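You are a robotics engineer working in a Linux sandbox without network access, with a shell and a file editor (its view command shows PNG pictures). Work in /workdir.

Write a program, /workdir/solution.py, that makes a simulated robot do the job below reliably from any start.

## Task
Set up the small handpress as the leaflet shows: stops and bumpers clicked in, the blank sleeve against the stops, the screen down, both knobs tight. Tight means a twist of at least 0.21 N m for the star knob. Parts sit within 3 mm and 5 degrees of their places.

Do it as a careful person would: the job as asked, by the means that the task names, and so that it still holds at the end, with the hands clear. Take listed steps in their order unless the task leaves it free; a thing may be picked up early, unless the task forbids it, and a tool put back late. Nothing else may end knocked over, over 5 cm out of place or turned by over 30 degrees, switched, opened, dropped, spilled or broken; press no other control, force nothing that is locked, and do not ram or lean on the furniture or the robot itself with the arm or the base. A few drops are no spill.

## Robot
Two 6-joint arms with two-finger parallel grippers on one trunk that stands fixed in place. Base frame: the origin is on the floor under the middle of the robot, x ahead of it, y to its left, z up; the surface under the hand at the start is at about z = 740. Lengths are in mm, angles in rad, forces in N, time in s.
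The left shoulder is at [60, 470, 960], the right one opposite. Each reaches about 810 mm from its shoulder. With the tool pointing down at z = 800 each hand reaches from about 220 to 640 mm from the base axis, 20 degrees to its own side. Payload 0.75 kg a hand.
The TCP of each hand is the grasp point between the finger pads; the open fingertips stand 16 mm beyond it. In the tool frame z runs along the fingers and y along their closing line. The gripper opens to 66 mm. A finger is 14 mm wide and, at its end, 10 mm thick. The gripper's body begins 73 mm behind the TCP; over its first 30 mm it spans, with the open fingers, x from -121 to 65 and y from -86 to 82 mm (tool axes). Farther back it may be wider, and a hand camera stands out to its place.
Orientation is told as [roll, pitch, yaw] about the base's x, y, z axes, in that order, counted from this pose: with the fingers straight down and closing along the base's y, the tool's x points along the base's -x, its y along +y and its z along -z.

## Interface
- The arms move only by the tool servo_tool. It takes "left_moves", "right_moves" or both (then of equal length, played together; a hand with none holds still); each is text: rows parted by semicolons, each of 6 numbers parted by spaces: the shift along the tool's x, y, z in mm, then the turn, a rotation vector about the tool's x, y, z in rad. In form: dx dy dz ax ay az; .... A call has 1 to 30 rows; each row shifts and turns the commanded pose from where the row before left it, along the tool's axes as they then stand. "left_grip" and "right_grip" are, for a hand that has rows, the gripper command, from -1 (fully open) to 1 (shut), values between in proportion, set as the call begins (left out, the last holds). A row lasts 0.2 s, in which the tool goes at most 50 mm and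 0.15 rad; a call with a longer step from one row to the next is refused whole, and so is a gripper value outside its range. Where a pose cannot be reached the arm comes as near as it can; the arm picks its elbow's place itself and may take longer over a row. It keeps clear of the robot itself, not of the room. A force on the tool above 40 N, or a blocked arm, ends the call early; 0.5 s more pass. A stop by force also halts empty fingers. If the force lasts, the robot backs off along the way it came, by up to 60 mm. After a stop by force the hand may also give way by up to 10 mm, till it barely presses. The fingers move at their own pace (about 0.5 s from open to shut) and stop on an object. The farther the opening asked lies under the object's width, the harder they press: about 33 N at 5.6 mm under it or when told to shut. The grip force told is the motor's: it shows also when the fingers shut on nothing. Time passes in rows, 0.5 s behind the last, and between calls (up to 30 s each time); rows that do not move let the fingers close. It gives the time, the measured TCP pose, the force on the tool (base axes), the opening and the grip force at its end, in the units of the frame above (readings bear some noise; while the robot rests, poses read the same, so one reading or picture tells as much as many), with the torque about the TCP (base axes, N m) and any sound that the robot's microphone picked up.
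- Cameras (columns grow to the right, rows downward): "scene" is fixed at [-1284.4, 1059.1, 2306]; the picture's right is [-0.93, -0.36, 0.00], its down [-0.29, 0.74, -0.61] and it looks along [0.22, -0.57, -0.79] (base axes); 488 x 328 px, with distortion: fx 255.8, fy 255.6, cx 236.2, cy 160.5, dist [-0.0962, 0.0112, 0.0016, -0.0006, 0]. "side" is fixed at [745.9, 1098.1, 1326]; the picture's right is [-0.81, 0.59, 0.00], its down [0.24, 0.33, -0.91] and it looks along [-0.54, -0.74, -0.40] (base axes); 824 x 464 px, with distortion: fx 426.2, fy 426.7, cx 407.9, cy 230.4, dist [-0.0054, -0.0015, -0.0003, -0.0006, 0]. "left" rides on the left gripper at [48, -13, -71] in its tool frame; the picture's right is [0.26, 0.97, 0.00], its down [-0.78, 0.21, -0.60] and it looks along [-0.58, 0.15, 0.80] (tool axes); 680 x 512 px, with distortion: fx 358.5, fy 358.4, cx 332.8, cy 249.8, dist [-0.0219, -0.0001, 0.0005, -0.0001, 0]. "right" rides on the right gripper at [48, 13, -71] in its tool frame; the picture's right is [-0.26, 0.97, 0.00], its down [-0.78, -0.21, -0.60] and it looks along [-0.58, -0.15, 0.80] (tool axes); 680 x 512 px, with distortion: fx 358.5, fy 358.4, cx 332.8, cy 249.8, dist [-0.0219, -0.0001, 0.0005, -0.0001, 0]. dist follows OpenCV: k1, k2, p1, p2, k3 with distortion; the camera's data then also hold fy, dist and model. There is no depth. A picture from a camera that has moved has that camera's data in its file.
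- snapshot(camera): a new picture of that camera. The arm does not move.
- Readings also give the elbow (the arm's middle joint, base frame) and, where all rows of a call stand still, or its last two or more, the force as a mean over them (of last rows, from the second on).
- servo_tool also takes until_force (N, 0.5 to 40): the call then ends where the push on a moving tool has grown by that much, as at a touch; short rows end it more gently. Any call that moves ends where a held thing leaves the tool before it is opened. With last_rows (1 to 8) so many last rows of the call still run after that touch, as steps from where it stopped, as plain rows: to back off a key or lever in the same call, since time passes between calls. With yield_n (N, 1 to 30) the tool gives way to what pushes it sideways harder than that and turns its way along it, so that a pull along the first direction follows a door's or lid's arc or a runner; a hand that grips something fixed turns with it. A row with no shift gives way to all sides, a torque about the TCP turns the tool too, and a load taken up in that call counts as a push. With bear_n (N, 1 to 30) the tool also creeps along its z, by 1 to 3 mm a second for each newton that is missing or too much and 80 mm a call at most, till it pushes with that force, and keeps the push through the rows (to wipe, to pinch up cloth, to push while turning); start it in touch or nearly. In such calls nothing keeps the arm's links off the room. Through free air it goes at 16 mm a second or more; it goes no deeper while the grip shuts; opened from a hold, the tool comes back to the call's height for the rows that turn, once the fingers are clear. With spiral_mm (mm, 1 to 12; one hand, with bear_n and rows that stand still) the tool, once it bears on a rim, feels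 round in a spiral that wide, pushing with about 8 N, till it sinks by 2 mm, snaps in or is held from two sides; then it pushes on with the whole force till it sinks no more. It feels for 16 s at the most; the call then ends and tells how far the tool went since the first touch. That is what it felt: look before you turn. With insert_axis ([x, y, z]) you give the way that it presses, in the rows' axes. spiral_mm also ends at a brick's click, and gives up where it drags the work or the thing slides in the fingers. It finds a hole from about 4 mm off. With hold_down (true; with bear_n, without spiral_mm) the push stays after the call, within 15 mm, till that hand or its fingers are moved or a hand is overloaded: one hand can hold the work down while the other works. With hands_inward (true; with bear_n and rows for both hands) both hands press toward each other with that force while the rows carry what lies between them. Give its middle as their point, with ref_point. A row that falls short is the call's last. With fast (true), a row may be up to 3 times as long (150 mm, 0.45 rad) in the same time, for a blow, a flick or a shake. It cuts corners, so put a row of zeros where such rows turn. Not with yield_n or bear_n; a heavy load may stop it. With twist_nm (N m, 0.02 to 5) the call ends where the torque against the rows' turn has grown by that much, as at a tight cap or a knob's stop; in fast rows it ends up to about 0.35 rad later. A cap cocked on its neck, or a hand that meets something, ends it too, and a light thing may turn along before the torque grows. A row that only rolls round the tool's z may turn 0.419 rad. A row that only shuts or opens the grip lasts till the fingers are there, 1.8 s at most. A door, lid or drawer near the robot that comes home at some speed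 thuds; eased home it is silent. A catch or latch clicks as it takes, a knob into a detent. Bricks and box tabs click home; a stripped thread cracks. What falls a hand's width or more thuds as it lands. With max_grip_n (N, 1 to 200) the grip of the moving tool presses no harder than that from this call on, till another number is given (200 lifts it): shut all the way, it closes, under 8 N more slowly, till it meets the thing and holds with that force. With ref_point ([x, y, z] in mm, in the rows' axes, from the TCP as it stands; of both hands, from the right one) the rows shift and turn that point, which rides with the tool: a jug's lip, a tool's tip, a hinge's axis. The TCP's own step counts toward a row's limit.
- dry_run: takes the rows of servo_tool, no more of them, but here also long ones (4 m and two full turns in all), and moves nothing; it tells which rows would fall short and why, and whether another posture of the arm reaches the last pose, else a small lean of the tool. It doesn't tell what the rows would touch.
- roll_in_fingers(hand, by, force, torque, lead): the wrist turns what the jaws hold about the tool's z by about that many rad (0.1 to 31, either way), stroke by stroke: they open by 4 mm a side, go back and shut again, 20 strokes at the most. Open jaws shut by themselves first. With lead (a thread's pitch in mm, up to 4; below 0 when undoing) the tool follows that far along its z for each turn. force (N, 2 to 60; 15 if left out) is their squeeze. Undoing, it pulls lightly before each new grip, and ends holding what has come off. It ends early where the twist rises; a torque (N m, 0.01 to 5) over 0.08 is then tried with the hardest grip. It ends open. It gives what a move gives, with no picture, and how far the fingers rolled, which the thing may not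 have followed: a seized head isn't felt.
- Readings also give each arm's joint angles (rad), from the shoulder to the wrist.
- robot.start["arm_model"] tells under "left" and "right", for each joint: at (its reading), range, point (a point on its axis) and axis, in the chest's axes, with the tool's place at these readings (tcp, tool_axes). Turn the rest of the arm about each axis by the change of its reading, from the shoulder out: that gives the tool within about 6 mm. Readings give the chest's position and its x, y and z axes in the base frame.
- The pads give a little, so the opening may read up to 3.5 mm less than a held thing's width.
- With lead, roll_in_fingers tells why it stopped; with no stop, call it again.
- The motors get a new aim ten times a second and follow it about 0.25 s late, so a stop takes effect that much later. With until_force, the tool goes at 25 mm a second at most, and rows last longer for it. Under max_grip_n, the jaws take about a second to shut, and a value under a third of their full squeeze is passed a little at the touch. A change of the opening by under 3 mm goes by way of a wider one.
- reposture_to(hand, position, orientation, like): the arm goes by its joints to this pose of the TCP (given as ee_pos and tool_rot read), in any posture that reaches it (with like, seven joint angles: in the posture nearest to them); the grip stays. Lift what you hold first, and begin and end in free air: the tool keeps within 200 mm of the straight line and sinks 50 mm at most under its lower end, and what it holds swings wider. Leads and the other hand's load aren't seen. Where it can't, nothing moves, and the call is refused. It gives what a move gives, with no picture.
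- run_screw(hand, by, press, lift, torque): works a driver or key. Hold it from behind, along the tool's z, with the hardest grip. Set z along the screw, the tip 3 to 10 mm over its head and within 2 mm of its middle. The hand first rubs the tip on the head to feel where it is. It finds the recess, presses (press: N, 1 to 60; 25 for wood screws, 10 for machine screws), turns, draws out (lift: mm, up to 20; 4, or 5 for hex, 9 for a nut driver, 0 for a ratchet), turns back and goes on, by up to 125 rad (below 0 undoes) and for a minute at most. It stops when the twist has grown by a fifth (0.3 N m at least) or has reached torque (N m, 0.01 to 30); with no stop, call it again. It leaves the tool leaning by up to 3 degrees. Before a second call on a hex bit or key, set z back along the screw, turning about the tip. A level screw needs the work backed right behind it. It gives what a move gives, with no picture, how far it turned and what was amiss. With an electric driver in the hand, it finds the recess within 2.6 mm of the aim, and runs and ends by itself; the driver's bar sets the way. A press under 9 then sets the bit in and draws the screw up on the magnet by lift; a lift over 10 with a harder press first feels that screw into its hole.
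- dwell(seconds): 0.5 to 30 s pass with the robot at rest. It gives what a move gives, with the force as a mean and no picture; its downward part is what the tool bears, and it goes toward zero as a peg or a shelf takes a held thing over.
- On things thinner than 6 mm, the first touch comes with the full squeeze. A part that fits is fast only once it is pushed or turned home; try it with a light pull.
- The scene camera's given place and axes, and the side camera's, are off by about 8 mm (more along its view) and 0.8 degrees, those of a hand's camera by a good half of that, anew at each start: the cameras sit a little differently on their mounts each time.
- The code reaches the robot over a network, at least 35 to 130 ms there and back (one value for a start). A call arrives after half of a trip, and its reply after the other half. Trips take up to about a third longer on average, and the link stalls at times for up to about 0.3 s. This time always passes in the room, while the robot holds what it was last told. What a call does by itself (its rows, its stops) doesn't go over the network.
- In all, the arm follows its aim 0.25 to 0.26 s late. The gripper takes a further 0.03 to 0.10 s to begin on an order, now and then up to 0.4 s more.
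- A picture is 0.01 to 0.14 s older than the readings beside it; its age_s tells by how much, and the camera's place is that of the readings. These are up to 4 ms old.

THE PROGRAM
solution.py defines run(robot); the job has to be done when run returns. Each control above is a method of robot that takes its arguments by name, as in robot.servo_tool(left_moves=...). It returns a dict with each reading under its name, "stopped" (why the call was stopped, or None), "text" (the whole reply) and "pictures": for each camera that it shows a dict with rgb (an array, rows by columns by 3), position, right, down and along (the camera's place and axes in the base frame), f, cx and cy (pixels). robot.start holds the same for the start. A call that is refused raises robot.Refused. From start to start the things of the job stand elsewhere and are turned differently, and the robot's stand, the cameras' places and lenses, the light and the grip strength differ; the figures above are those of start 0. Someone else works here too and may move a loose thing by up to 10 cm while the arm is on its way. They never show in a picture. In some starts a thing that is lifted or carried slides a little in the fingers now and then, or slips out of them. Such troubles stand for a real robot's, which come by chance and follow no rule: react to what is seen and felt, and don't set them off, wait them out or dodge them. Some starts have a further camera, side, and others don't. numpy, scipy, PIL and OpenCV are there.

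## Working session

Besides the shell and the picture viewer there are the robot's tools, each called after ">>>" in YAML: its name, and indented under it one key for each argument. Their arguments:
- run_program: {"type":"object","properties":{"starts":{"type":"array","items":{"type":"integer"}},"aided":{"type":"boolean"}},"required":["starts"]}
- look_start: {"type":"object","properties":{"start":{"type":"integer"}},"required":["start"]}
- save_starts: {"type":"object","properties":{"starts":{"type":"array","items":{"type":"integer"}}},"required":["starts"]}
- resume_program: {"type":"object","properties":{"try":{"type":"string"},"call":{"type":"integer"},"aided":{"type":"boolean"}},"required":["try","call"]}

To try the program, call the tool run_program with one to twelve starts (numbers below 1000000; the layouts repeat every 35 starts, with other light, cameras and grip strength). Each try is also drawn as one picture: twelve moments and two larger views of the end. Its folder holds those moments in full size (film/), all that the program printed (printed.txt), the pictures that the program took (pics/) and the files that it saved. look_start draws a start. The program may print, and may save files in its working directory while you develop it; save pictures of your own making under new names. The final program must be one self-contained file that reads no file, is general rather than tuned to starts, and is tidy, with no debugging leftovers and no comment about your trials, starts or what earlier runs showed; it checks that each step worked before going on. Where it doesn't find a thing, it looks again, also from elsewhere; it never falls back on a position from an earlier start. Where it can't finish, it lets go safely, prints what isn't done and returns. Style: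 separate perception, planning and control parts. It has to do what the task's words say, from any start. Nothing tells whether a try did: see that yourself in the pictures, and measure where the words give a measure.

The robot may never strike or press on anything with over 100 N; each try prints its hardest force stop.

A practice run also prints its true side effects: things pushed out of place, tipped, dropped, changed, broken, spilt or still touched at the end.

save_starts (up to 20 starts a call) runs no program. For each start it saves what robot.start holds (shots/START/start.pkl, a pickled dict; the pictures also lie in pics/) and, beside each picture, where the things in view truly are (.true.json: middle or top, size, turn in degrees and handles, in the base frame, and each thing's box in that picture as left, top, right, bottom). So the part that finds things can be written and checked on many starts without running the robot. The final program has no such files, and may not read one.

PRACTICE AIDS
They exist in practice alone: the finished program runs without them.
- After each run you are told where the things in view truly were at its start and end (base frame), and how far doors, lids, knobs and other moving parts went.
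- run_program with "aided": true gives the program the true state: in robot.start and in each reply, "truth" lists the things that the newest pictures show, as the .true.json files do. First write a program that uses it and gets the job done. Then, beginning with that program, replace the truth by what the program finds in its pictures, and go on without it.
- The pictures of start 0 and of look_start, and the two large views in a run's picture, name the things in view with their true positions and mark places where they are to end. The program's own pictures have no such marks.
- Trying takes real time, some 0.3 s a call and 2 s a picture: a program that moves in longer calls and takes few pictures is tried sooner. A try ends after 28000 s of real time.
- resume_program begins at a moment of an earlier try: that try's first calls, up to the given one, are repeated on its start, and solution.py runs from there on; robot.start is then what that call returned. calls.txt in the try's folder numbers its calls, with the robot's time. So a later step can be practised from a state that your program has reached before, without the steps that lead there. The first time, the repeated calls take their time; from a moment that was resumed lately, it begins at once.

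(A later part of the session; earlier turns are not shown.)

```bash
cd /workdir && cat src/40_planning.py
```

```text
# ----------------------------------------------------------------------------
# Planning: room for the hands
# ----------------------------------------------------------------------------

def skin(solid, step):
    """Points along the lines between the corners of a solid."""
    points = np.concatenate([np.linspace(a, b, int(np.linalg.norm(b - a) / step) + 2)
                             for a, b in itertools.combinations(solid.corners, 2)])
    points = points[solid.distance(points) > -0.1]
    kept = list(solid.corners)
    for point in points:
        if np.linalg.norm(kept - point, axis=1).min() > 0.7 * step:
            kept.append(point)
    return np.array(kept)


TIP_SKIN = skin(FINGER[0], 5)
FINGER_SKIN = np.concatenate([TIP_SKIN, skin(FINGER[1], 12), skin(FINGER[2], 22)])
BODY_SKIN = np.concatenate([skin(solid, step) for solid, step in zip(BODY, (20, 20, 15, 45))])


def finger_points(opening, points=FINGER_SKIN):
    """Points on both fingers, in the tool's frame."""
    return np.concatenate([(points + Y * opening / 2) * [1, side, 1] for side in (1, -1)])


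def body_points(arm):
    return BODY_SKIN * [1, -arm.side, 1]


def hand_points(arm, opening):
    return np.r_[body_points(arm), finger_points(opening)]


def hand_gap(A, B):
    """How far two open hands stay from each other, with the wide berth that the robot gives them."""
    points = np.r_[BODY_SKIN[::3], finger_points(FULL_OPENING)[::6],
                   list(itertools.product((-121, -30, 65), (-86, 0, 86), (-73, -103)))]
    return cKDTree(carry(A, points)).query(carry(B, points))[0].min()


def carry_each(poses, points):
    """Points carried by each of several poses."""
    poses = poses.astype(np.float32)
    return (poses[:, :3, :3] @ points.T.astype(np.float32) + poses[:, :3, 3:]).swapaxes(1, 2)


class Ground:
    """A map of the heights of all that stands on the table, in cells of a millimetre."""

    CORNER, SIZE = np.array([120, -800]), (780, 1600)
    MARGINS = (0, 1, 2, 4, 7, 12)

    def __init__(self, things):
        heights = np.full(self.SIZE, TABLE, np.float32)
        for thing in things:
            for solid in thing.shape.solids:
                corners = carry(thing.pose, solid.corners)[:, :2] - self.CORNER
                low = np.clip(np.floor(corners.min(0)).astype(int), 0, self.SIZE)
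                high = np.clip(np.ceil(corners.max(0)).astype(int) + 1, 0, self.SIZE)
                window = heights[low[0]:high[0], low[1]:high[1]]
                normals = solid.normals @ thing.pose[:3, :3].T
                cells = np.moveaxis(np.indices(window.shape), 0, -1) + low + self.CORNER
                left = solid.limits + normals @ thing.place - cells @ normals[:, :2].T
                up = normals[:, 2] > -1e-6
                top = (left[..., up] / np.maximum(normals[up, 2], 1e-6)).min(-1)
                bottom = (left[..., ~up] / normals[~up, 2]).max(-1)
                window[...] = np.where(top >= bottom, np.maximum(window, top), window)
        self.maps = [cv2.dilate(heights, np.ones((2 * m + 1, 2 * m + 1), np.uint8)).ravel() for m in self.MARGINS]

    def cells(self, points):
        row, column = ((points[..., k] + (0.5 - int(self.CORNER[k]))).astype(np.int32) for k in (0, 1))
        return row * self.SIZE[1] + column

    def heights(self, points, margin=0):
        return self.maps[self.MARGINS.index(margin)].take(self.cells(points), mode="clip")

    def headrooms(self, points, margins):
        """How high sets of points stay over everything within each of some margins around them."""
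        cells, z = self.cells(points), np.ascontiguousarray(points[..., 2])
        return [(z - self.maps[self.MARGINS.index(m)].take(cells, mode="clip")).min(-1) for m in margins]

    def headroom(self, points, margin=0):
        return self.headrooms(points, [margin])[0]


def strain(arm, tools):
    """How awkward poses are for an arm; infinite where it cannot reach them or rise from them."""
    q, allowed = arm.reach(tools)
    allowed = allowed & arm.reach(pose(20 * Z) @ tools)[1]
    q = np.moveaxis(q, -1, 0)
    cost = (0.2 / (q[2] - 0.45)) ** 2 + (0.25 / q[4]) ** 2 + (q[3] / 2.2) ** 4 + (q[5] / 2.8) ** 4
    return np.where(allowed, cost, np.inf)


def body_crowding(arm, tools, ground):
    """How tight poses are for a hand's body; infinite where it would touch something."""
    room = ground.headroom(carry_each(tools, body_points(arm)), 4)
    return np.where(room > 2, 4 / np.maximum(room, 2), np.inf)


def finger_crowding(tools, points, openings, ground):
    """How high fingers at several poses and openings stay over the ground, and over what is near them."""
    spread = (tools[:, :3, 1] * openings[:, None] / 2).astype(np.float32)[:, None]
    return np.minimum(*(ground.headrooms(carry_each(tools, points * [1, side, 1]) + side * spread, (0, 1, 2, 4, 7))
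                        for side in (1, -1)))


# ----------------------------------------------------------------------------
# Planning: grasps
# ----------------------------------------------------------------------------

PAD = np.array([[2.7 + u * (5 + 0.33 * up), 0, 17.1 + 0.5 * u - up]
                for up in np.arange(0, 24, 0.5) for u in np.linspace(-1, 1, 11)])
OVER = pose(R=rot(X * np.pi))


class Grasp:
    """A pose of the tool in a thing's frame, with the width between the pads there."""

    def __init__(self, spot, heading, tilt, width, tip, cost=0.0, below=False, rough=False):
        """The pads close on a spot, across the heading; their tips reach down to z = tip.

        From below, the hand comes from the thing's underside and tip is the height that they reach up to.
        A rough grasp does not lie flat on the thing's faces, and only serves to bring it to a stage.
        """
        axes, side = tool_axes(heading, tilt), OVER if below else np.eye(4)
        spot, tip = carry(side, spot), -tip if below else tip
        pad = PAD @ axes.T
        lift = tip - pad[:, 2].min()
        touch = pad[pad[:, 2] + lift < max(2 * spot[2] - tip, tip + 3)].mean(0)
        self.tool = side @ pose(np.r_[spot[:2] - touch[:2], lift], axes)
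        self.width, self.tilt, self.below, self.rough = width, tilt, below, rough
        self.cost = cost + 0.6 * tilt ** 2

    def on_twin(self, T):
        """This grasp on a twin of the thing, whose pose in the thing's frame is T."""
        grasp = copy.copy(self)
        grasp.tool = T @ self.tool
        return grasp

    def as_held(self, T):
        """This grasp as it has come out, with the thing at T in the tool's frame; small errors are passed over."""
        held, error = copy.copy(self), T @ self.tool
        if np.linalg.norm(carry(error, FINGERTIP) - FINGERTIP) > 4 or np.linalg.norm(rotvec(error)) > 0.07:
            held.tool = inverse(T)
        held.cost = 0.0
        return held


@functools.cache
def grasps_for(kind):
    """The ways to hold a thing; those that its symmetry adds are left out."""
    tilts, slight = np.arange(-35, 61, 5) * DEG, np.arange(-20, 41, 10) * DEG
    half, quarter = np.pi, np.pi / 2
    if kind is PLATEN:
        return [Grasp((0, 0, 5), 0, tilt, 50, 2) for tilt in tilts]
    if kind is SLEEVE:
        return [Grasp((0, 0, 1), 0, tilt, 44, -2 - abs(tilt)) for tilt in tilts]
    if kind in (STOP, BUMPER):
        head, stem = (22, 7.8) if kind is STOP else (20, 9.6)
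        return ([Grasp((0, 0, 1.5), 0, tilt, head, tip, cost) for tilt in tilts for tip, cost in ((-2, 0), (0, 0.7))]
                + [Grasp((0, 0, -5), 0, tilt, stem, -2.5, below=True) for tilt in slight])
    if kind is SCREEN:
        return [Grasp((0, y, 12), heading, tilt, 22, 4) for y in (-69, 69) for heading in (0, half) for tilt in tilts]
    if kind is JAW:
        return ([Grasp((x, 0, 4.5), heading, tilt, 42, 1.2, abs(x - 3) / 15)
                 for x in (-6, 3, 11) for heading in (0, half) for tilt in tilts]
                + [Grasp((3.1, 0, 4.5), heading, tilt, 36.3, 1.5, 0.3)
                   for heading in (quarter, -quarter) for tilt in tilts]
                + [Grasp((3.1, 0, 4.5), heading + askew, tilt, (width + 12 * abs(np.sin(askew))) / np.cos(askew), 1.5,
                         2 + 10 * abs(askew), rough=True)
                   for heading, width in ((0, 42), (half, 42), (quarter, 36.3), (-quarter, 36.3))
                   for askew in np.array([-24, -12, 12, 24]) * DEG for tilt in tilts[1::2]]
                + [Grasp((3, 0, 3.5), heading, tilt, 42, 6.5, below=True) for heading in (0, half) for tilt in slight])
    if kind is KNOB:
        return ([Grasp((0, 0, 17), 0, tilt, 31.5, 10) for tilt in tilts]
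                + [Grasp((0, 0, 4), 0, tilt, 15, 7, below=True) for tilt in slight])
    if kind is TRAY:
        return ([Grasp((28, y, 6), heading, tilt, 20, 2.5, abs(y) / 100)
                 for y in (-35, 0, 30, 55) for heading in (quarter, -quarter) for tilt in tilts[::2]]
                + [Grasp((x, 104, 8), heading, tilt, 16, 3, 2)
                   for x in (-110, -50, 10, 70) for heading in (0, half) for tilt in tilts[::2]])
    return [Grasp((x, 0, 62), 0, tilt, 18, 52, abs(x) / 40) for x in (-25, 0, 25) for tilt in tilts]


class Hold:
    """An arm's grasp on a thing in a given pose, how wide the fingers open there, and how far it can turn."""

    def __init__(self, arm, grasp, T, opening, arc=0.0):
        self.arm, self.grasp, self.pose, self.opening, self.arc = arm, grasp, T, opening, arc

    @property
    def tool(self):
        return self.pose @ self.grasp.tool


class Access:
    """What it costs each arm to take or leave a thing with each grasp, at the best of some poses."""

    SPARES = ((2.5, 2.5), (4, 1.3), (6.5, 0.6), (10, 0.2), (15, 0.0))   # room beside each pad, and its price
    NEARNESS = np.array([3.0, 1.0, 0.5, 0.15])      # the price of passing within 1, 2, 4 and 7 mm of something

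    def __init__(self, arms, grasps, poses, ground, drop=0.0):
        """With drop, the thing may be let go that much above the poses."""
        self.arms, self.grasps, self.poses = arms, grasps, np.array(poses)
        tools = self.poses @ np.array([grasp.tool for grasp in grasps])[:, None]
        costs = np.full((len(arms), *tools.shape[:2]), np.inf)
        self.openings = np.zeros(tools.shape[:2])
        g, k = np.nonzero((np.abs(tools[..., 2, 1]) < 0.36) & (tools[..., 2, 2] < -0.3))
        strains = np.array([strain(arm, tools[g, k]) for arm in arms])
        usable = np.isfinite(strains).any(0)
        g, k, strains = g[usable], k[usable], strains[:, usable]
        tools, widths = tools[g, k], np.array([grasp.width for grasp in grasps])[g]
        slopes, shut = np.abs(tools[:, 2, 1]), finger_crowding(tools, TIP_SKIN, widths, ground)
        fingers, rises, index = np.full(len(g), np.inf), np.zeros(len(g)), np.flatnonzero(shut[0] > 0.6 - drop)
        for spare, price in self.SPARES:
            opening = np.minimum(widths[index] + 2 * spare, FULL_OPENING)
            room = np.minimum(shut[:, index], finger_crowding(tools[index], FINGER_SKIN, opening, ground))
            rise = np.maximum(0.6 - room[0], 0.0)
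            cost = price + self.NEARNESS @ (room[1:] + rise < 0) + 0.1 * rise + 2 * slopes[index]
            better = (rise <= drop) & (spare > 1 + 8 * slopes[index]) & (cost < fingers[index])
            chosen = index[better]
            fingers[chosen], rises[chosen] = cost[better], rise[better]
            self.openings[g[chosen], k[chosen]] = opening[better]
            index = index[rise <= drop]
        tools[:, 2, 3] += rises
        for a, arm in enumerate(arms):
            index = np.flatnonzero(np.isfinite(strains[a] + fingers))
            costs[a, g[index], k[index]] = strains[a, index] + fingers[index] + body_crowding(arm, tools[index], ground)
        self.table, self.costs, self.best = costs, costs.min(2), costs.argmin(2)
        self.arcs = np.zeros(self.costs.shape)

    def for_turning(self, enough=2.4):
        """With poses that go round once: prefer wide clockwise arcs, and begin at their start."""
        count = len(self.poses)
        step, best = 2 * np.pi / count, np.full(self.costs.shape, np.inf)
        worst = self.table
        for length in range(1, int(enough / step) + 1):
            worst = np.maximum(worst, np.roll(self.table, length, 2))
            costs = 0.25 * worst.min(2) + 2.5 * (enough - length * step)
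            better = costs < best
            best[better], self.best[better], self.arcs[better] = costs[better], worst.argmin(2)[better], length * step
        self.costs = best
        return self

    def hold(self, a, g):
        k = self.best[a, g]
        return Hold(self.arms[a], self.grasps[g], self.poses[k], self.openings[g, k], self.arcs[a, g])

    def cheapest(self):
        """The best hold of all, if there is any."""
        costs = self.costs + [grasp.cost for grasp in self.grasps]
        return self.hold(*np.unravel_index(costs.argmin(), costs.shape)) if np.isfinite(costs.min()) else None


class InHand(Access):
    """The access to a thing that an arm holds already, with the last of the grasps."""

    def __init__(self, arms, grasps, arm):
        self.arms, self.grasps = arms, grasps
        self.costs = np.full((len(arms), len(grasps)), np.inf)
        self.costs[arms.index(arm), -1] = 0.0

    def hold(self, a, g):
        return None


class Leg:
    """One carry: the hold that takes a thing and the one that leaves it, at a stage or at its seat."""

    def __init__(self, cost, take=None, leave=None, staged=False):
        self.cost, self.take, self.leave, self.staged = cost, take, leave, staged


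def cheapest_leg(grasps, takes, leaves, weight=1.0):
    """The best way from one access to another, in one hand or handed from below to the other hand."""
    own = np.array([grasp.cost for grasp in grasps])
    costs = takes.costs + weight * leaves.costs + own
    best = np.unravel_index(costs.argmin(), costs.shape)
    if np.isfinite(costs[best]):
        return Leg(costs[best], takes.hold(*best), leaves.hold(*best))
    below, tilts = np.array([(grasp.below, grasp.tilt) for grasp in grasps]).T
    across = np.array([grasp.width for grasp in grasps]) < 40
    gives = np.where(below > 0, takes.costs + 3 * own, np.inf)
    gets = np.where((below == 0) & across & (np.abs(tilts) < 0.62), weight * leaves.costs + 3 * own, np.inf)[::-1]
    giver = (gives.min(1) + gets.min(1)).argmin()
    cost = gives[giver].min() + gets[giver].min() + 3
    if not np.isfinite(cost):
        return Leg(np.inf)
    return Leg(cost, takes.hold(giver, gives[giver].argmin()), leaves.hold(1 - giver, gets[giver].argmin()))


def stages_for(kind, bed, ground):
    """The free places on the press where a thing can be put down to be grasped anew, each with its twins."""
    quarter = np.pi / 2
    if kind is PLATEN:
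        spots = [level(-15, 92, 0), level(-15, -40, 0), level(*SLOT, 12)]
    elif kind is SLEEVE:
        spots = [level(*SLOT, 12)]
    elif kind in (STOP, BUMPER):
        spots = [level(x, y, STEM) for x, y in ((-105, -38), (-60, -38), (45, -45), (-150, -90), (-115, 98), (-55, 92))]
    elif kind is KNOB:
        spots = ([SCREEN_SEAT @ level(x, y, 20) for x, y in ((-149, 0), (-149, -60), (-149, 60), (-60, -69), (-60, 69))]
                 + [level(x, -90, 0) for x in (-150, 50)])
    elif kind is JAW:
        spots = [SCREEN_SEAT @ level(x, y, 20, yaw) @ pose((-14, 0, 0)) for x, y, yaw in (
            (-138, 0, 0), (-138, 38, 0), (-138, -38, 0), (-160, 0, 2 * quarter), (128, 0, 2 * quarter),
            *[(x, side * y, turn * side * quarter) for x in (-95, 20) for side in (1, -1)
              for y, turn in ((58, -1), (80, 1))])]
    else:
        spots = []
    return [kind.twins(bed @ spot) for spot in spots
            if ground.headroom(carry(bed @ spot, kind.shape.edges[:, 0]), 1) > -2.5]


def plan_leg(arms, thing, bed, seat, ground, detour):
    """The first leg of the best way for a thing to its seat, straight or by way of one or two stages."""
    kind, holders = thing.kind, [arm for arm in arms if arm.held is thing]
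    grasps = grasps_for(kind) + [arm.style.as_held(arm.grasp) for arm in holders]
    takes = InHand(arms, grasps, *holders) if holders else Access(arms, grasps, kind.twins(thing.pose), ground, 1.0)
    if not np.isfinite(takes.costs.min()):
        return Leg(np.inf)
    if kind is KNOB:
        leaves = Access(arms, grasps, kind.twins(bed @ seat, 48), ground).for_turning()
    else:
        leaves = Access(arms, grasps, kind.twins(bed @ seat), ground, kind.drop)
    leaves.costs[:, [grasp.rough for grasp in grasps]] = np.inf
    best = cheapest_leg(grasps, takes, leaves, 1.5)
    if best.cost <= takes.costs.min() + 1.5 * leaves.costs.min() + detour + 1:
        return best
    stages = [Access(arms, grasps, stage, ground, 1.5) for stage in stages_for(kind, bed, ground)]
    last = [cheapest_leg(grasps, stage, leaves, 1.5).cost for stage in stages]
    for stage, onward in zip(stages, last):
        onward = min(onward, *(cheapest_leg(grasps, stage, other).cost + detour + cost
                               for other, cost in zip(stages, last)))
        leg = cheapest_leg(grasps, takes, stage)
        if leg.cost + detour + onward < best.cost:
            best = Leg(leg.cost + detour + onward, leg.take, leg.leave, True)
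    return best


def plan_meeting(giver, taker, kind, grasp):
    """A pose in the air for the thing that one hand holds from below, and its twin for the other hand's grasp."""
    along = rot(-X * taker.side * np.pi / 2)
    poses = np.array([pose((x, y, 1000), rot(Z * swing) @ rot(X * rise) @ along @ rot(Z * roll))
                      for x, y in ((380, 0), (430, 0), (340, 0)) for swing in (0, 0.35, -0.35)
                      for rise in (0, 0.35, -0.35) for roll in np.arange(12) * np.pi / 6])
    gives = inverse(giver.grasp)
    twins = [twin for twin in kind.twins(np.eye(4)) if abs((twin @ grasp.tool)[:3, 1] @ gives[:3, 1]) < 0.3]
    if not twins:
        raise Failure(f"the {kind.name} cannot be handed over")
    costs = np.array([strain(giver, poses @ gives) + strain(taker, poses @ twin @ grasp.tool)
                      + 3 * (1 + gives[:3, 2] @ (twin @ grasp.tool)[:3, 2]) for twin in twins])
    t, k = np.unravel_index(costs.argmin(), costs.shape)
    if not np.isfinite(costs[t, k]):
        raise Failure("the hands cannot meet")
    return poses[k], twins[t]


def plan_hook(arms, bed, ground):
    """An arm and a pose for its shut fingers in the bed's notch, from which they can pull the bed nearer."""
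    toward = -np.sign(bed[0, 0])
    spot, best = carry(bed, (NOTCH[0] + 9 * toward, NOTCH[1], -5)), (np.inf, None, None)
    for arm in arms:
        heading = np.arctan2(*(spot - arm.chain.shoulder)[1::-1])
        tilts = np.arange(0, 45, 5) * DEG
        tools = np.array([pose(spot, tool_axes(heading, tilt)) @ pose(-FINGERTIP) for tilt in tilts])
        costs = strain(arm, tools) + body_crowding(arm, tools, ground) + tilts ** 2
        if costs.min() < best[0]:
            best = costs.min(), arm, tools[costs.argmin()]
    return best[1:]


def plan_touch(arms, spot, ground):
    """An arm and a pose in which its shut fingertips rest on a spot."""
    best = np.inf, None, None
    for arm in arms:
        heading = np.arctan2(*(spot - arm.chain.shoulder)[1::-1])
        tilts = np.arange(0, 60, 5) * DEG
        tools = np.array([pose((*spot[:2], 0), tool_axes(heading, tilt)) @ pose(-FINGERTIP) for tilt in tilts])
        tools[:, 2, 3] += spot[2] - carry_each(tools, finger_points(0))[..., 2].min(1)
        costs = strain(arm, tools) + body_crowding(arm, tools, ground) + 2 * tilts ** 2
        costs[ground.headroom(carry_each(tools, finger_points(0)), 2) < -1.5] = np.inf
        if costs.min() < best[0]:
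            best = costs.min(), arm, tools[costs.argmin()]
    if best[1] is None:
        raise Failure("no hand can press there")
    return best[1:]


def plan_view(arm, spot, distance, elevation, swing, ground, other):
    """A free pose of the tool from which its camera looks at a spot about as asked; None if there is none."""
    heading = np.arctan2(*(spot - arm.chain.shoulder)[1::-1]) + swing
    changes = np.array(list(itertools.product((0, 30, 60, 100, 150, 220), (0, -0.2, 0.2, -0.4, -0.6), (0, -0.4, 0.4))))
    cameras = [pose(spot, tool_axes(heading + aside, 54 * DEG - elevation - higher) @ arm.eye.mount[:3, :3])
               @ pose(-(distance + farther) * Z) for farther, higher, aside in changes]
    tools = np.array(cameras) @ inverse(arm.eye.mount)
    costs = 0.3 * strain(arm, tools) + np.abs(changes) @ (0.01, 2, 1)
    costs[ground.headroom(carry_each(tools, hand_points(arm, FULL_OPENING)[::3]), 12) < 25] = np.inf
    for k in np.argsort(costs)[:np.isfinite(costs).sum()]:
        if min(hand_gap(tools[k], other), hand_gap(tools[k], shifted(other, -40 * Z))) > 25:
            return tools[k]
    return None
```

```bash
cd /workdir && cat src/50_control.py src/52_moves.py
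```

```text
# ----------------------------------------------------------------------------
# Control: the arms
# ----------------------------------------------------------------------------

SUBSETS = np.array(list(itertools.product((0.0, 1.0), repeat=6))[1:])


class Arm:
    """What an arm reads, and where its motors were last told to go."""

    JERK = np.array([1.4, 2.2, 2.8, 2.8, 2.8, 2.4]) * 1e-3  # scatter of where a joint comes to rest
    SAG = np.array([0, -19, -7, 2, 0, 0]) * 1e-3            # aim less angle, in the middle of the play
    STIFFNESS = np.array([100, 350, 350, 25, 60, 20]) * 1e3  # N mm per rad

    def __init__(self, name, start):
        self.name = name
        self.side = 1 if name == "left" else -1
        self.chain = Chain(start["arm_model"][name], np.array(start["chest position"]))
        self.read(start)
        self.eye = Eye(self.chain, start["pictures"][name], self.q)
        self.told_mount = self.eye.mount
        self.aim = self.q.copy()
        self.play = np.array([1.2, 13, 5, 2, 3, 2]) * 1e-3     # lag of a joint behind its aim, from friction
        self.sag = self.SAG.copy()
        self.lean = np.zeros(6)     # the side of the play on which each joint is
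        self.astray = False         # is the record of the aim in doubt?
        self.held, self.grasp, self.style = None, None, None    # a thing, its pose in the tool's frame, its Grasp

    def refined(self, q, told):
        """The joint readings, made finer by a reading of the tool's pose."""
        weight = np.array([10, 10, 10, 2000, 2000, 2000.0])
        rows = self.chain.jacobian(q, told[:3, 3]) * weight[:, None]
        miss = twist_between(self.chain.forward(q), told) * weight
        return q + np.linalg.solve(rows.T @ rows + np.eye(6) * 2e5, rows.T @ miss)

    def read(self, reply):
        axes = Rotation.from_euler("xyz", reply[self.name + "_tool_rot"]).as_matrix() @ DOWN
        q = np.array(reply[self.name + "_joint angles"])[Chain.JOINTS]
        self.q = self.refined(q, pose(reply[self.name + "_ee_pos"], axes))
        self.opening = reply[self.name + "_gripper_width"]
        self.squeeze = reply[self.name + "_finger_force"]
        self.force = np.array(reply.get(self.name + "_mean force", reply[self.name + "_wrist_force"]))
        self.torque = np.array(reply[self.name + "_ft_torque"])

    @property
    def tool(self):
        return self.eye.tool(self.q)

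    def reach(self, T, margin=0.0):
        """The joint readings at which the tool truly has a pose, and whether they are allowed."""
        q = self.chain.solve(T) - self.eye.offsets
        low = np.maximum(self.chain.low + 0.05, [-4, -4, 0.56, -4, 0.15, -4]) + margin
        return q, np.all((q > low) & (q < self.chain.high - [0.05, 0, 0.05, 0.05, 0.05, 0.05] - margin), -1)

    def solve(self, T, margin=0.0):
        q, allowed = self.reach(T, margin)
        return q if allowed else None

    def aims(self, path):
        """Aims that lead the joints along a path in spite of their friction."""
        aims, before = [], self.q
        for q in path:
            self.lean = np.where(np.abs(q - before) > 3e-4, np.sign(q - before), self.lean)
            aims.append(q + self.sag + self.lean * self.play)
            before = q
        return aims

    def rates(self, point):
        """Shift of a point of the tool, and the tool's turn, per joint."""
        return self.chain.jacobian(self.q + self.eye.offsets, carry(self.tool, point))

    def load(self, force, point):
        """How far the aims must lie beyond the joints for a point of the tool to exert a force."""
        return force @ self.rates(point)[:3] / self.STIFFNESS

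    def trim(self, T, point, lever, height=1.0):
        """The joint steps that bring a point of the tool nearest to where it is at pose T, and the error now.

        Joints move in little jerks, so those with a long lever are spared for small errors.
        Turns count at the given lever, errors along the shoulder's arc with the weight height.
        """
        rows, weight = self.rates(point), np.diag([1.0, 1.0, 1.0, lever, lever, lever])
        arc = unit(rows[:3, 1])
        weight[:3, :3] -= (1 - height) * np.outer(arc, arc)
        miss = weight @ np.r_[carry(T, point) - carry(self.tool, point), twist_between(self.tool, T)[3:]]
        rows = weight @ rows * SUBSETS[:, None]
        steps = np.linalg.solve(rows.swapaxes(1, 2) @ rows + 300 * np.eye(6), (miss @ rows)[..., None])[..., 0]
        costs = (np.sum((np.einsum("nij,nj->ni", rows, steps) - miss) ** 2, 1)
                 + 0.6 * np.sum((rows * self.JERK) ** 2, (1, 2)) + 300 * np.sum(steps ** 2, 1))
        return steps[costs.argmin()], np.linalg.norm(miss)

    def learn(self, before):
        """After a move through free air: where does the play lie now?"""
        lag = self.aim - self.q
        surprise = ((self.q - before) * self.lean > 0.002) * (lag - self.lean * self.play - self.sag)
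        self.play = np.clip(self.play + 0.12 * self.lean * np.clip(surprise, -0.008, 0.008), 0, 0.03)
        sag = np.clip(self.sag + 0.3 * np.clip(surprise, -0.015, 0.015), lag - self.play - 0.007,
                      lag + self.play + 0.007)
        self.sag = np.clip(sag, self.SAG - 0.018, self.SAG + 0.018)


class Rig:
    """Both arms, and the calls that move them."""

    ROW_SHIFT, ROW_TURN, ROWS = 48.0, 0.145, 30

    def __init__(self, robot):
        self.robot = robot
        self.sounds = []
        self.left, self.right = self.arms = [Arm(name, robot.start) for name in HANDS]
        for arm in self.arms:
            self.sync(arm)

    def other(self, arm):
        return self.right if arm is self.left else self.left

    def take_in(self, reply):
        for arm in self.arms:
            arm.read(reply)
            if arm.held:
                arm.held.pose = arm.tool @ arm.grasp
        self.reply = reply
        self.sounds += [line for line in reply["text"].splitlines() if line.startswith("heard")]
        return reply["stopped"]

    def sync(self, arm):
        """Tie the record of an arm's aim to its true command again, without moving it."""
        arm.aim, arm.lean, arm.astray = arm.q + arm.sag, np.zeros(6), False
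        T = arm.chain.forward(arm.aim)
        angles = Rotation.from_matrix(T[:3, :3] @ DOWN).as_euler("xyz")
        self.take_in(self.robot.reposture_to(hand=arm.name, position=T[:3, 3].tolist(), orientation=angles.tolist(),
                                             like=np.insert(arm.q, 2, 0).tolist()))

    def send(self, aims, openings=None, **options):
        """Play joint aims, one list for each arm that moves. Returns why it stopped early, if it did."""
        arms = list(aims)
        steps = [[arm.aim for arm in arms]]
        for goals in zip(*aims.values()):
            starts = steps[-1]
            twists = np.array([twist_between(arm.chain.forward(a), arm.chain.forward(b))
                               for arm, a, b in zip(arms, starts, goals)])
            count = int(max(np.linalg.norm(twists[:, :3], axis=1).max() / self.ROW_SHIFT,
                            np.linalg.norm(twists[:, 3:], axis=1).max() / self.ROW_TURN) * 1.02) + 1
            steps += [[a + (b - a) * (i + 1) / count for a, b in zip(starts, goals)] for i in range(count)]
        for first in range(0, len(steps) - 1, self.ROWS):
            chunk, call = steps[first:first + self.ROWS + 1], dict(options)
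            for k, arm in enumerate(arms):
                poses = [arm.chain.forward(step[k]) for step in chunk]
                rows = [inverse(a) @ b for a, b in zip(poses, poses[1:])]
                call[arm.name + "_moves"] = ";".join(
                    " ".join(f"{x:.6f}" for x in (*row[:3, 3], *rotvec(row))) for row in rows)
                arm.aim = chunk[-1][k]
                if openings and arm in openings:
                    call[arm.name + "_grip"] = float(np.clip(1 - 2 * openings[arm] / FULL_OPENING, -1, 1))
            stopped = self.take_in(self.robot.servo_tool(**call))
            if stopped:
                for arm in arms:
                    arm.aim, arm.lean, arm.astray = arm.q + arm.sag, np.zeros(6), True
                return stopped
        return None

    def follow(self, paths, openings=None, rest=0, **options):
        """Move through free air along paths of joint readings."""
        for arm in paths:
            if arm.astray:
                self.sync(arm)
        length = max(map(len, paths.values())) + rest
        before = {arm: arm.q for arm in paths}
        aims = {arm: arm.aims(list(path) + [path[-1]] * (length - len(path))) for arm, path in paths.items()}
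        stopped = self.send(aims, openings, **options)
        for arm, path in paths.items():
            if not stopped and np.abs(arm.q - path[-1]).max() > 0.04:
                stopped = self.send({arm: [arm.aim] * 3})
            if np.abs(arm.q - path[-1]).max() > 0.07:
                stopped, arm.astray = stopped or "held back", True
            if not stopped:
                arm.learn(before[arm])
        return stopped

    def nudge(self, arm, step):
        """Move joints by small steps. A step too small to overcome their sticking starts from farther back."""
        before, arm.lean = arm.q, np.sign(step)
        short = (step != 0) & (np.abs(step) < 1.5 * arm.JERK)
        goal = arm.q + step + arm.sag + arm.lean * arm.play
        back = np.where(short, arm.q + arm.sag - arm.lean * (arm.play + 3 * arm.JERK), goal)
        self.send({arm: [back, back, goal] if short.any() else [goal]})
        arm.learn(before)

    def settle(self, arm, T, point=FINGERTIP, tolerance=0.8, lever=50.0, height=1.0, tries=5):
        """Correct the tool's pose till a point of it is where it belongs. Returns the error left."""
        for attempt in range(tries + 1):
            step, error = arm.trim(T, point, lever, height)
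            if error < tolerance or attempt == tries:
                return error
            self.nudge(arm, step)

    def sweep(self, arm, goal, pace=1.0, start=None):
        """A straight path of the joints, in as few rows as the pace allows."""
        start = arm.q if start is None else start
        poses = [arm.chain.forward(q) for q in np.linspace(start, goal, 7)]
        twists = np.array([twist_between(a, b) for a, b in zip(poses, poses[1:])])
        rows = 6 * max(np.linalg.norm(twists[:, :3], axis=1).max() / self.ROW_SHIFT,
                       np.linalg.norm(twists[:, 3:], axis=1).max() / self.ROW_TURN)
        return list(np.linspace(start, goal, int(1.08 * rows / pace) + 2)[1:])

    def look(self, arm):
        picture = self.robot.snapshot(camera=arm.name)["pictures"][arm.name]
        arm.q = arm.refined(arm.q, camera_pose(picture) @ inverse(arm.told_mount))
        if arm.held:
            arm.held.pose = arm.tool @ arm.grasp
        return View(arm.eye, picture, arm.q, arm.opening)


# ----------------------------------------------------------------------------
# Control: moving about among the things
# ----------------------------------------------------------------------------

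PARKED = np.array([0.0, -0.25, 2.05, 0.0, 1.35, 0.0])
SHOULDER = np.eye(6)[1]
WIGGLE = np.array([3, 0, 5, 5, 5, 0]) * 1e-3    # about as much as the joints' friction takes up


def blend(A, B, share):
    return nudged(A, share * twist_between(A, B))


class Mover:
    """Moves the hands among the things on the table."""

    def __init__(self, rig, things):
        self.rig, self.things = rig, things

    def ground(self, *without):
        held = [arm.held for arm in self.rig.arms]
        return Ground([thing for thing in self.things if thing not in without and thing not in held])

    @staticmethod
    def joints(arm, T):
        q = arm.solve(T, -0.1)
        if q is None:
            raise Failure(f"a pose is out of the {arm.name} arm's reach")
        return q

    @staticmethod
    def above(arm, T, height):
        """Joints for a pose over T, drawn in toward the shoulder where the reach asks for that."""
        inward = unit((arm.chain.shoulder - T[:3, 3]) * [1, 1, 0])
        for back in (0, 5, 10, 20, 40, -20, -50):
            q = arm.solve(shifted(T, height * Z + back * inward), -0.1)
            if q is not None:
                return q
        raise Failure(f"the {arm.name} arm cannot rise from a pose")

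    def straight(self, arm, A, B, step):
        twist = twist_between(A, B)
        count = int(max(np.linalg.norm(twist[:3]), 250 * np.linalg.norm(twist[3:])) / step) + 1
        return [self.joints(arm, blend(A, B, (i + 1) / count)) for i in range(count)]

    def run(self, arm, path, opening=None, rest=0):
        stopped = self.rig.follow({arm: path}, None if opening is None else {arm: opening}, rest)
        if stopped:
            raise Failure(f"the {arm.name} arm was {stopped}")

    def line(self, arm, T, step=12.0, opening=None, rest=0):
        """Go straight to a pose through free air; step is the way per row."""
        self.run(arm, self.straight(arm, arm.tool, T, step), opening, rest)

    def travel(self, arm, goal, opening=None, rest=0):
        """Go to a pose: up, across and down, as high as the things on the way ask."""
        ground, start = self.ground(), arm.tool
        points = hand_points(arm, arm.opening if opening is None else opening)[::2]
        if arm.held:
            points = np.r_[points, carry(arm.grasp, arm.held.shape.edges[:, 0])]
        pace = 0.6 if arm.held else 1.0
        for height in np.arange(min(start[2, 3], goal[2, 3]), 1150, 20):
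            rise, fall = ([self.above(arm, T, h) for h in np.linspace(0, max(height - T[2, 3], 0), 1 + int(
                np.ceil(max(height - T[2, 3], 0) / (36 * pace))))] for T in (start, goal))
            across = self.rig.sweep(arm, fall[-1], pace, rise[-1])
            checked = [rise[-1], *across]
            checked += [(a + b) / 2 for a, b in zip(checked, across)]
            if all(ground.headroom(carry(arm.eye.tool(q), points), 12) > 18 for q in checked):
                return self.run(arm, rise[1:] + across + fall[-2::-1], opening, rest)
        raise Failure(f"the {arm.name} arm finds no free way")

    def park(self, arm):
        if np.abs(arm.q - PARKED).max() > 0.2:
            self.travel(arm, arm.eye.tool(PARKED))

    def rise(self, arm, height, step=10.0, rest=0):
        self.line(arm, arm.eye.tool(self.above(arm, arm.tool, height)), step, rest=rest)

    def hover(self, arm, T, distance, opening):
        """A free pose near T from which the hand's camera sees what the fingers reach at T."""
        ground, points = self.ground(), hand_points(arm, opening)[::2]
        for share in (1.0, 0.6, 0.3):
            S = shifted(T, distance * unit((1 - share) * Z - share * T[:3, 2]))
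            if arm.solve(S) is not None and ground.headroom(carry(S, points), 12) > 18:
                return S
        return arm.eye.tool(self.above(arm, T, distance))

    def grip(self, arm, opening, force=200):
        self.rig.send({arm: [arm.aim]}, {arm: opening}, max_grip_n=force)

    def bear(self, arm, poses, force, point, **options):
        """Follow poses while a point of the tool exerts a force."""
        load = arm.load(force, point)
        return self.rig.send({arm: [aim + load for aim in arm.aims([self.joints(arm, T) for T in poses])]}, **options)

    def drag(self, arm, shift):
        """Shift the tool against the friction of what it pulls, and ease off. Returns how far it came."""
        start, length, way = arm.tool, np.linalg.norm(shift), unit(shift)
        force, came = 4 * way, np.zeros(3)
        while came @ way < length - 2.5 and np.linalg.norm(force) < 36:
            goal = (came @ way + min(8, 0.6 * (length - came @ way))) * way
            aim = self.joints(arm, shifted(start, goal)) + arm.sag + arm.load(force, FINGERTIP)
            if self.rig.send({arm: [aim] * 2}):
                break
            came, before = carry(arm.tool, FINGERTIP) - carry(start, FINGERTIP), came
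            aside = came - (came @ way) * way
            lag = (goal - came) @ way
            force = force + way * (3.0 if (came - before) @ way < 0.3 else np.clip(0.4 * lag, -3, 2)) - 0.3 * aside
            log("   drag", came, force)
        self.rig.sync(arm)
        return carry(arm.tool, FINGERTIP) - carry(start, FINGERTIP)

    @staticmethod
    def swung(arm, T, point, height):
        """The pose from which the shoulder alone lowers a point of the tool by a height to where it is at T."""
        q = Mover.joints(arm, T)
        return arm.eye.tool(q - SHOULDER * height / np.linalg.norm((carry(T, point) - arm.chain.shoulder)[:2]))

    def lower(self, arm, point, way, force, wiggle=1.0):
        """Lower the tool by the shoulder, so that it does not stray, and bear down. Returns how far it sank."""
        start, load = carry(arm.tool, point), arm.load(-force * Z, point)
        still = arm.q + arm.sag + SHOULDER * arm.play
        down = SHOULDER * way / -arm.rates(point)[2, 1]
        aims = [still + share * down + share ** 2 * load for share in ((0.3, 0.7, 1) if way else (1,))]
        if wiggle:
            aims += [aims[-1] + wiggle * WIGGLE * [a, 0, b, -a, b, 0] for a, b in ((1, 0), (0, 1), (-1, 0), (0, -1), (0, 0))]
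        arm.lean = SHOULDER.copy()
        self.rig.send({arm: aims})
        return start[2] - carry(arm.tool, point)[2]

    def seek(self, arm, T, point, sight, depth, force, capture, taps):
        """Tap round the place where a point of the tool touches at pose T, till it sinks in by a depth.

        A picture tells that place least well along its line of sight; the height of the touches makes up for that.
        Where the depth is slight, the first tap goes beside the place, to feel how high the rim is.
        """
        centre = carry(T, point)
        places = np.indices((49, 49)).reshape(2, -1).T * 0.25 - 6

        def caught(offset):
            return np.exp(-(np.sum((places - offset[..., None, :]) ** 2, -1) / capture ** 2) ** 2)

        catches, untried = caught(places), np.ones(len(places))
        heights, drift = [], np.zeros(2)
        for tap in range(taps):
            surface = np.median(heights) if heights else 0.0
            floor = surface - depth
            squared = np.sum((places - sight[:2] * surface * sight[2] / (sight[2] ** 2 + 0.15)) ** 2, 1)
            belief = untried * (np.exp(-squared / 2) + 0.08 * np.exp(-squared / 10))
            probing = depth < 2 and not heights
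            if probing:
                belief = np.exp(-np.sum((places - 3 * T[:2, 1]) ** 2, 1) / 2)
            chances = catches @ belief
            goal = self.swung(arm, shifted(T, np.r_[places[chances.argmax()] - drift, surface]), point, 5.0)
            if tap:
                self.rig.nudge(arm, SHOULDER * (surface + 5 - (carry(arm.tool, point) - centre)[2]) / arm.rates(point)[2, 1])
            for attempt in range(8):
                here, arc = carry(arm.tool, point) - centre, arm.rates(point)[:3, 1]
                landing = (here + arc * (surface - here[2]) / arc[2])[:2]
                if caught(landing + drift) @ belief > (0.7 - 0.06 * attempt) * chances.max():
                    break
                self.rig.nudge(arm, arm.trim(goal, point, 40.0, 0.3)[0])
            sank = self.lower(arm, point, max((carry(arm.tool, point) - centre)[2] - surface, 0.1), force)
            trace = [carry(arm.tool, point) - centre]
            while sank > 0.3 and (carry(arm.tool, point) - centre)[2] > floor:
                sank = self.lower(arm, point, 0, force)
                trace.append(carry(arm.tool, point) - centre)
            here = carry(arm.tool, point) - centre
            log("  tap", tap, attempt, places[chances.argmax()], landing, *trace[:1], *trace[1:][-1:])
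            if here[2] <= floor and not probing:
                return True
            untried *= 1 - 0.8 * caught(here[:2])
            drift += 0.3 * (np.clip(here[:2] - landing, -2, 2) - drift)
            heights.append(here[2])
        return False
```

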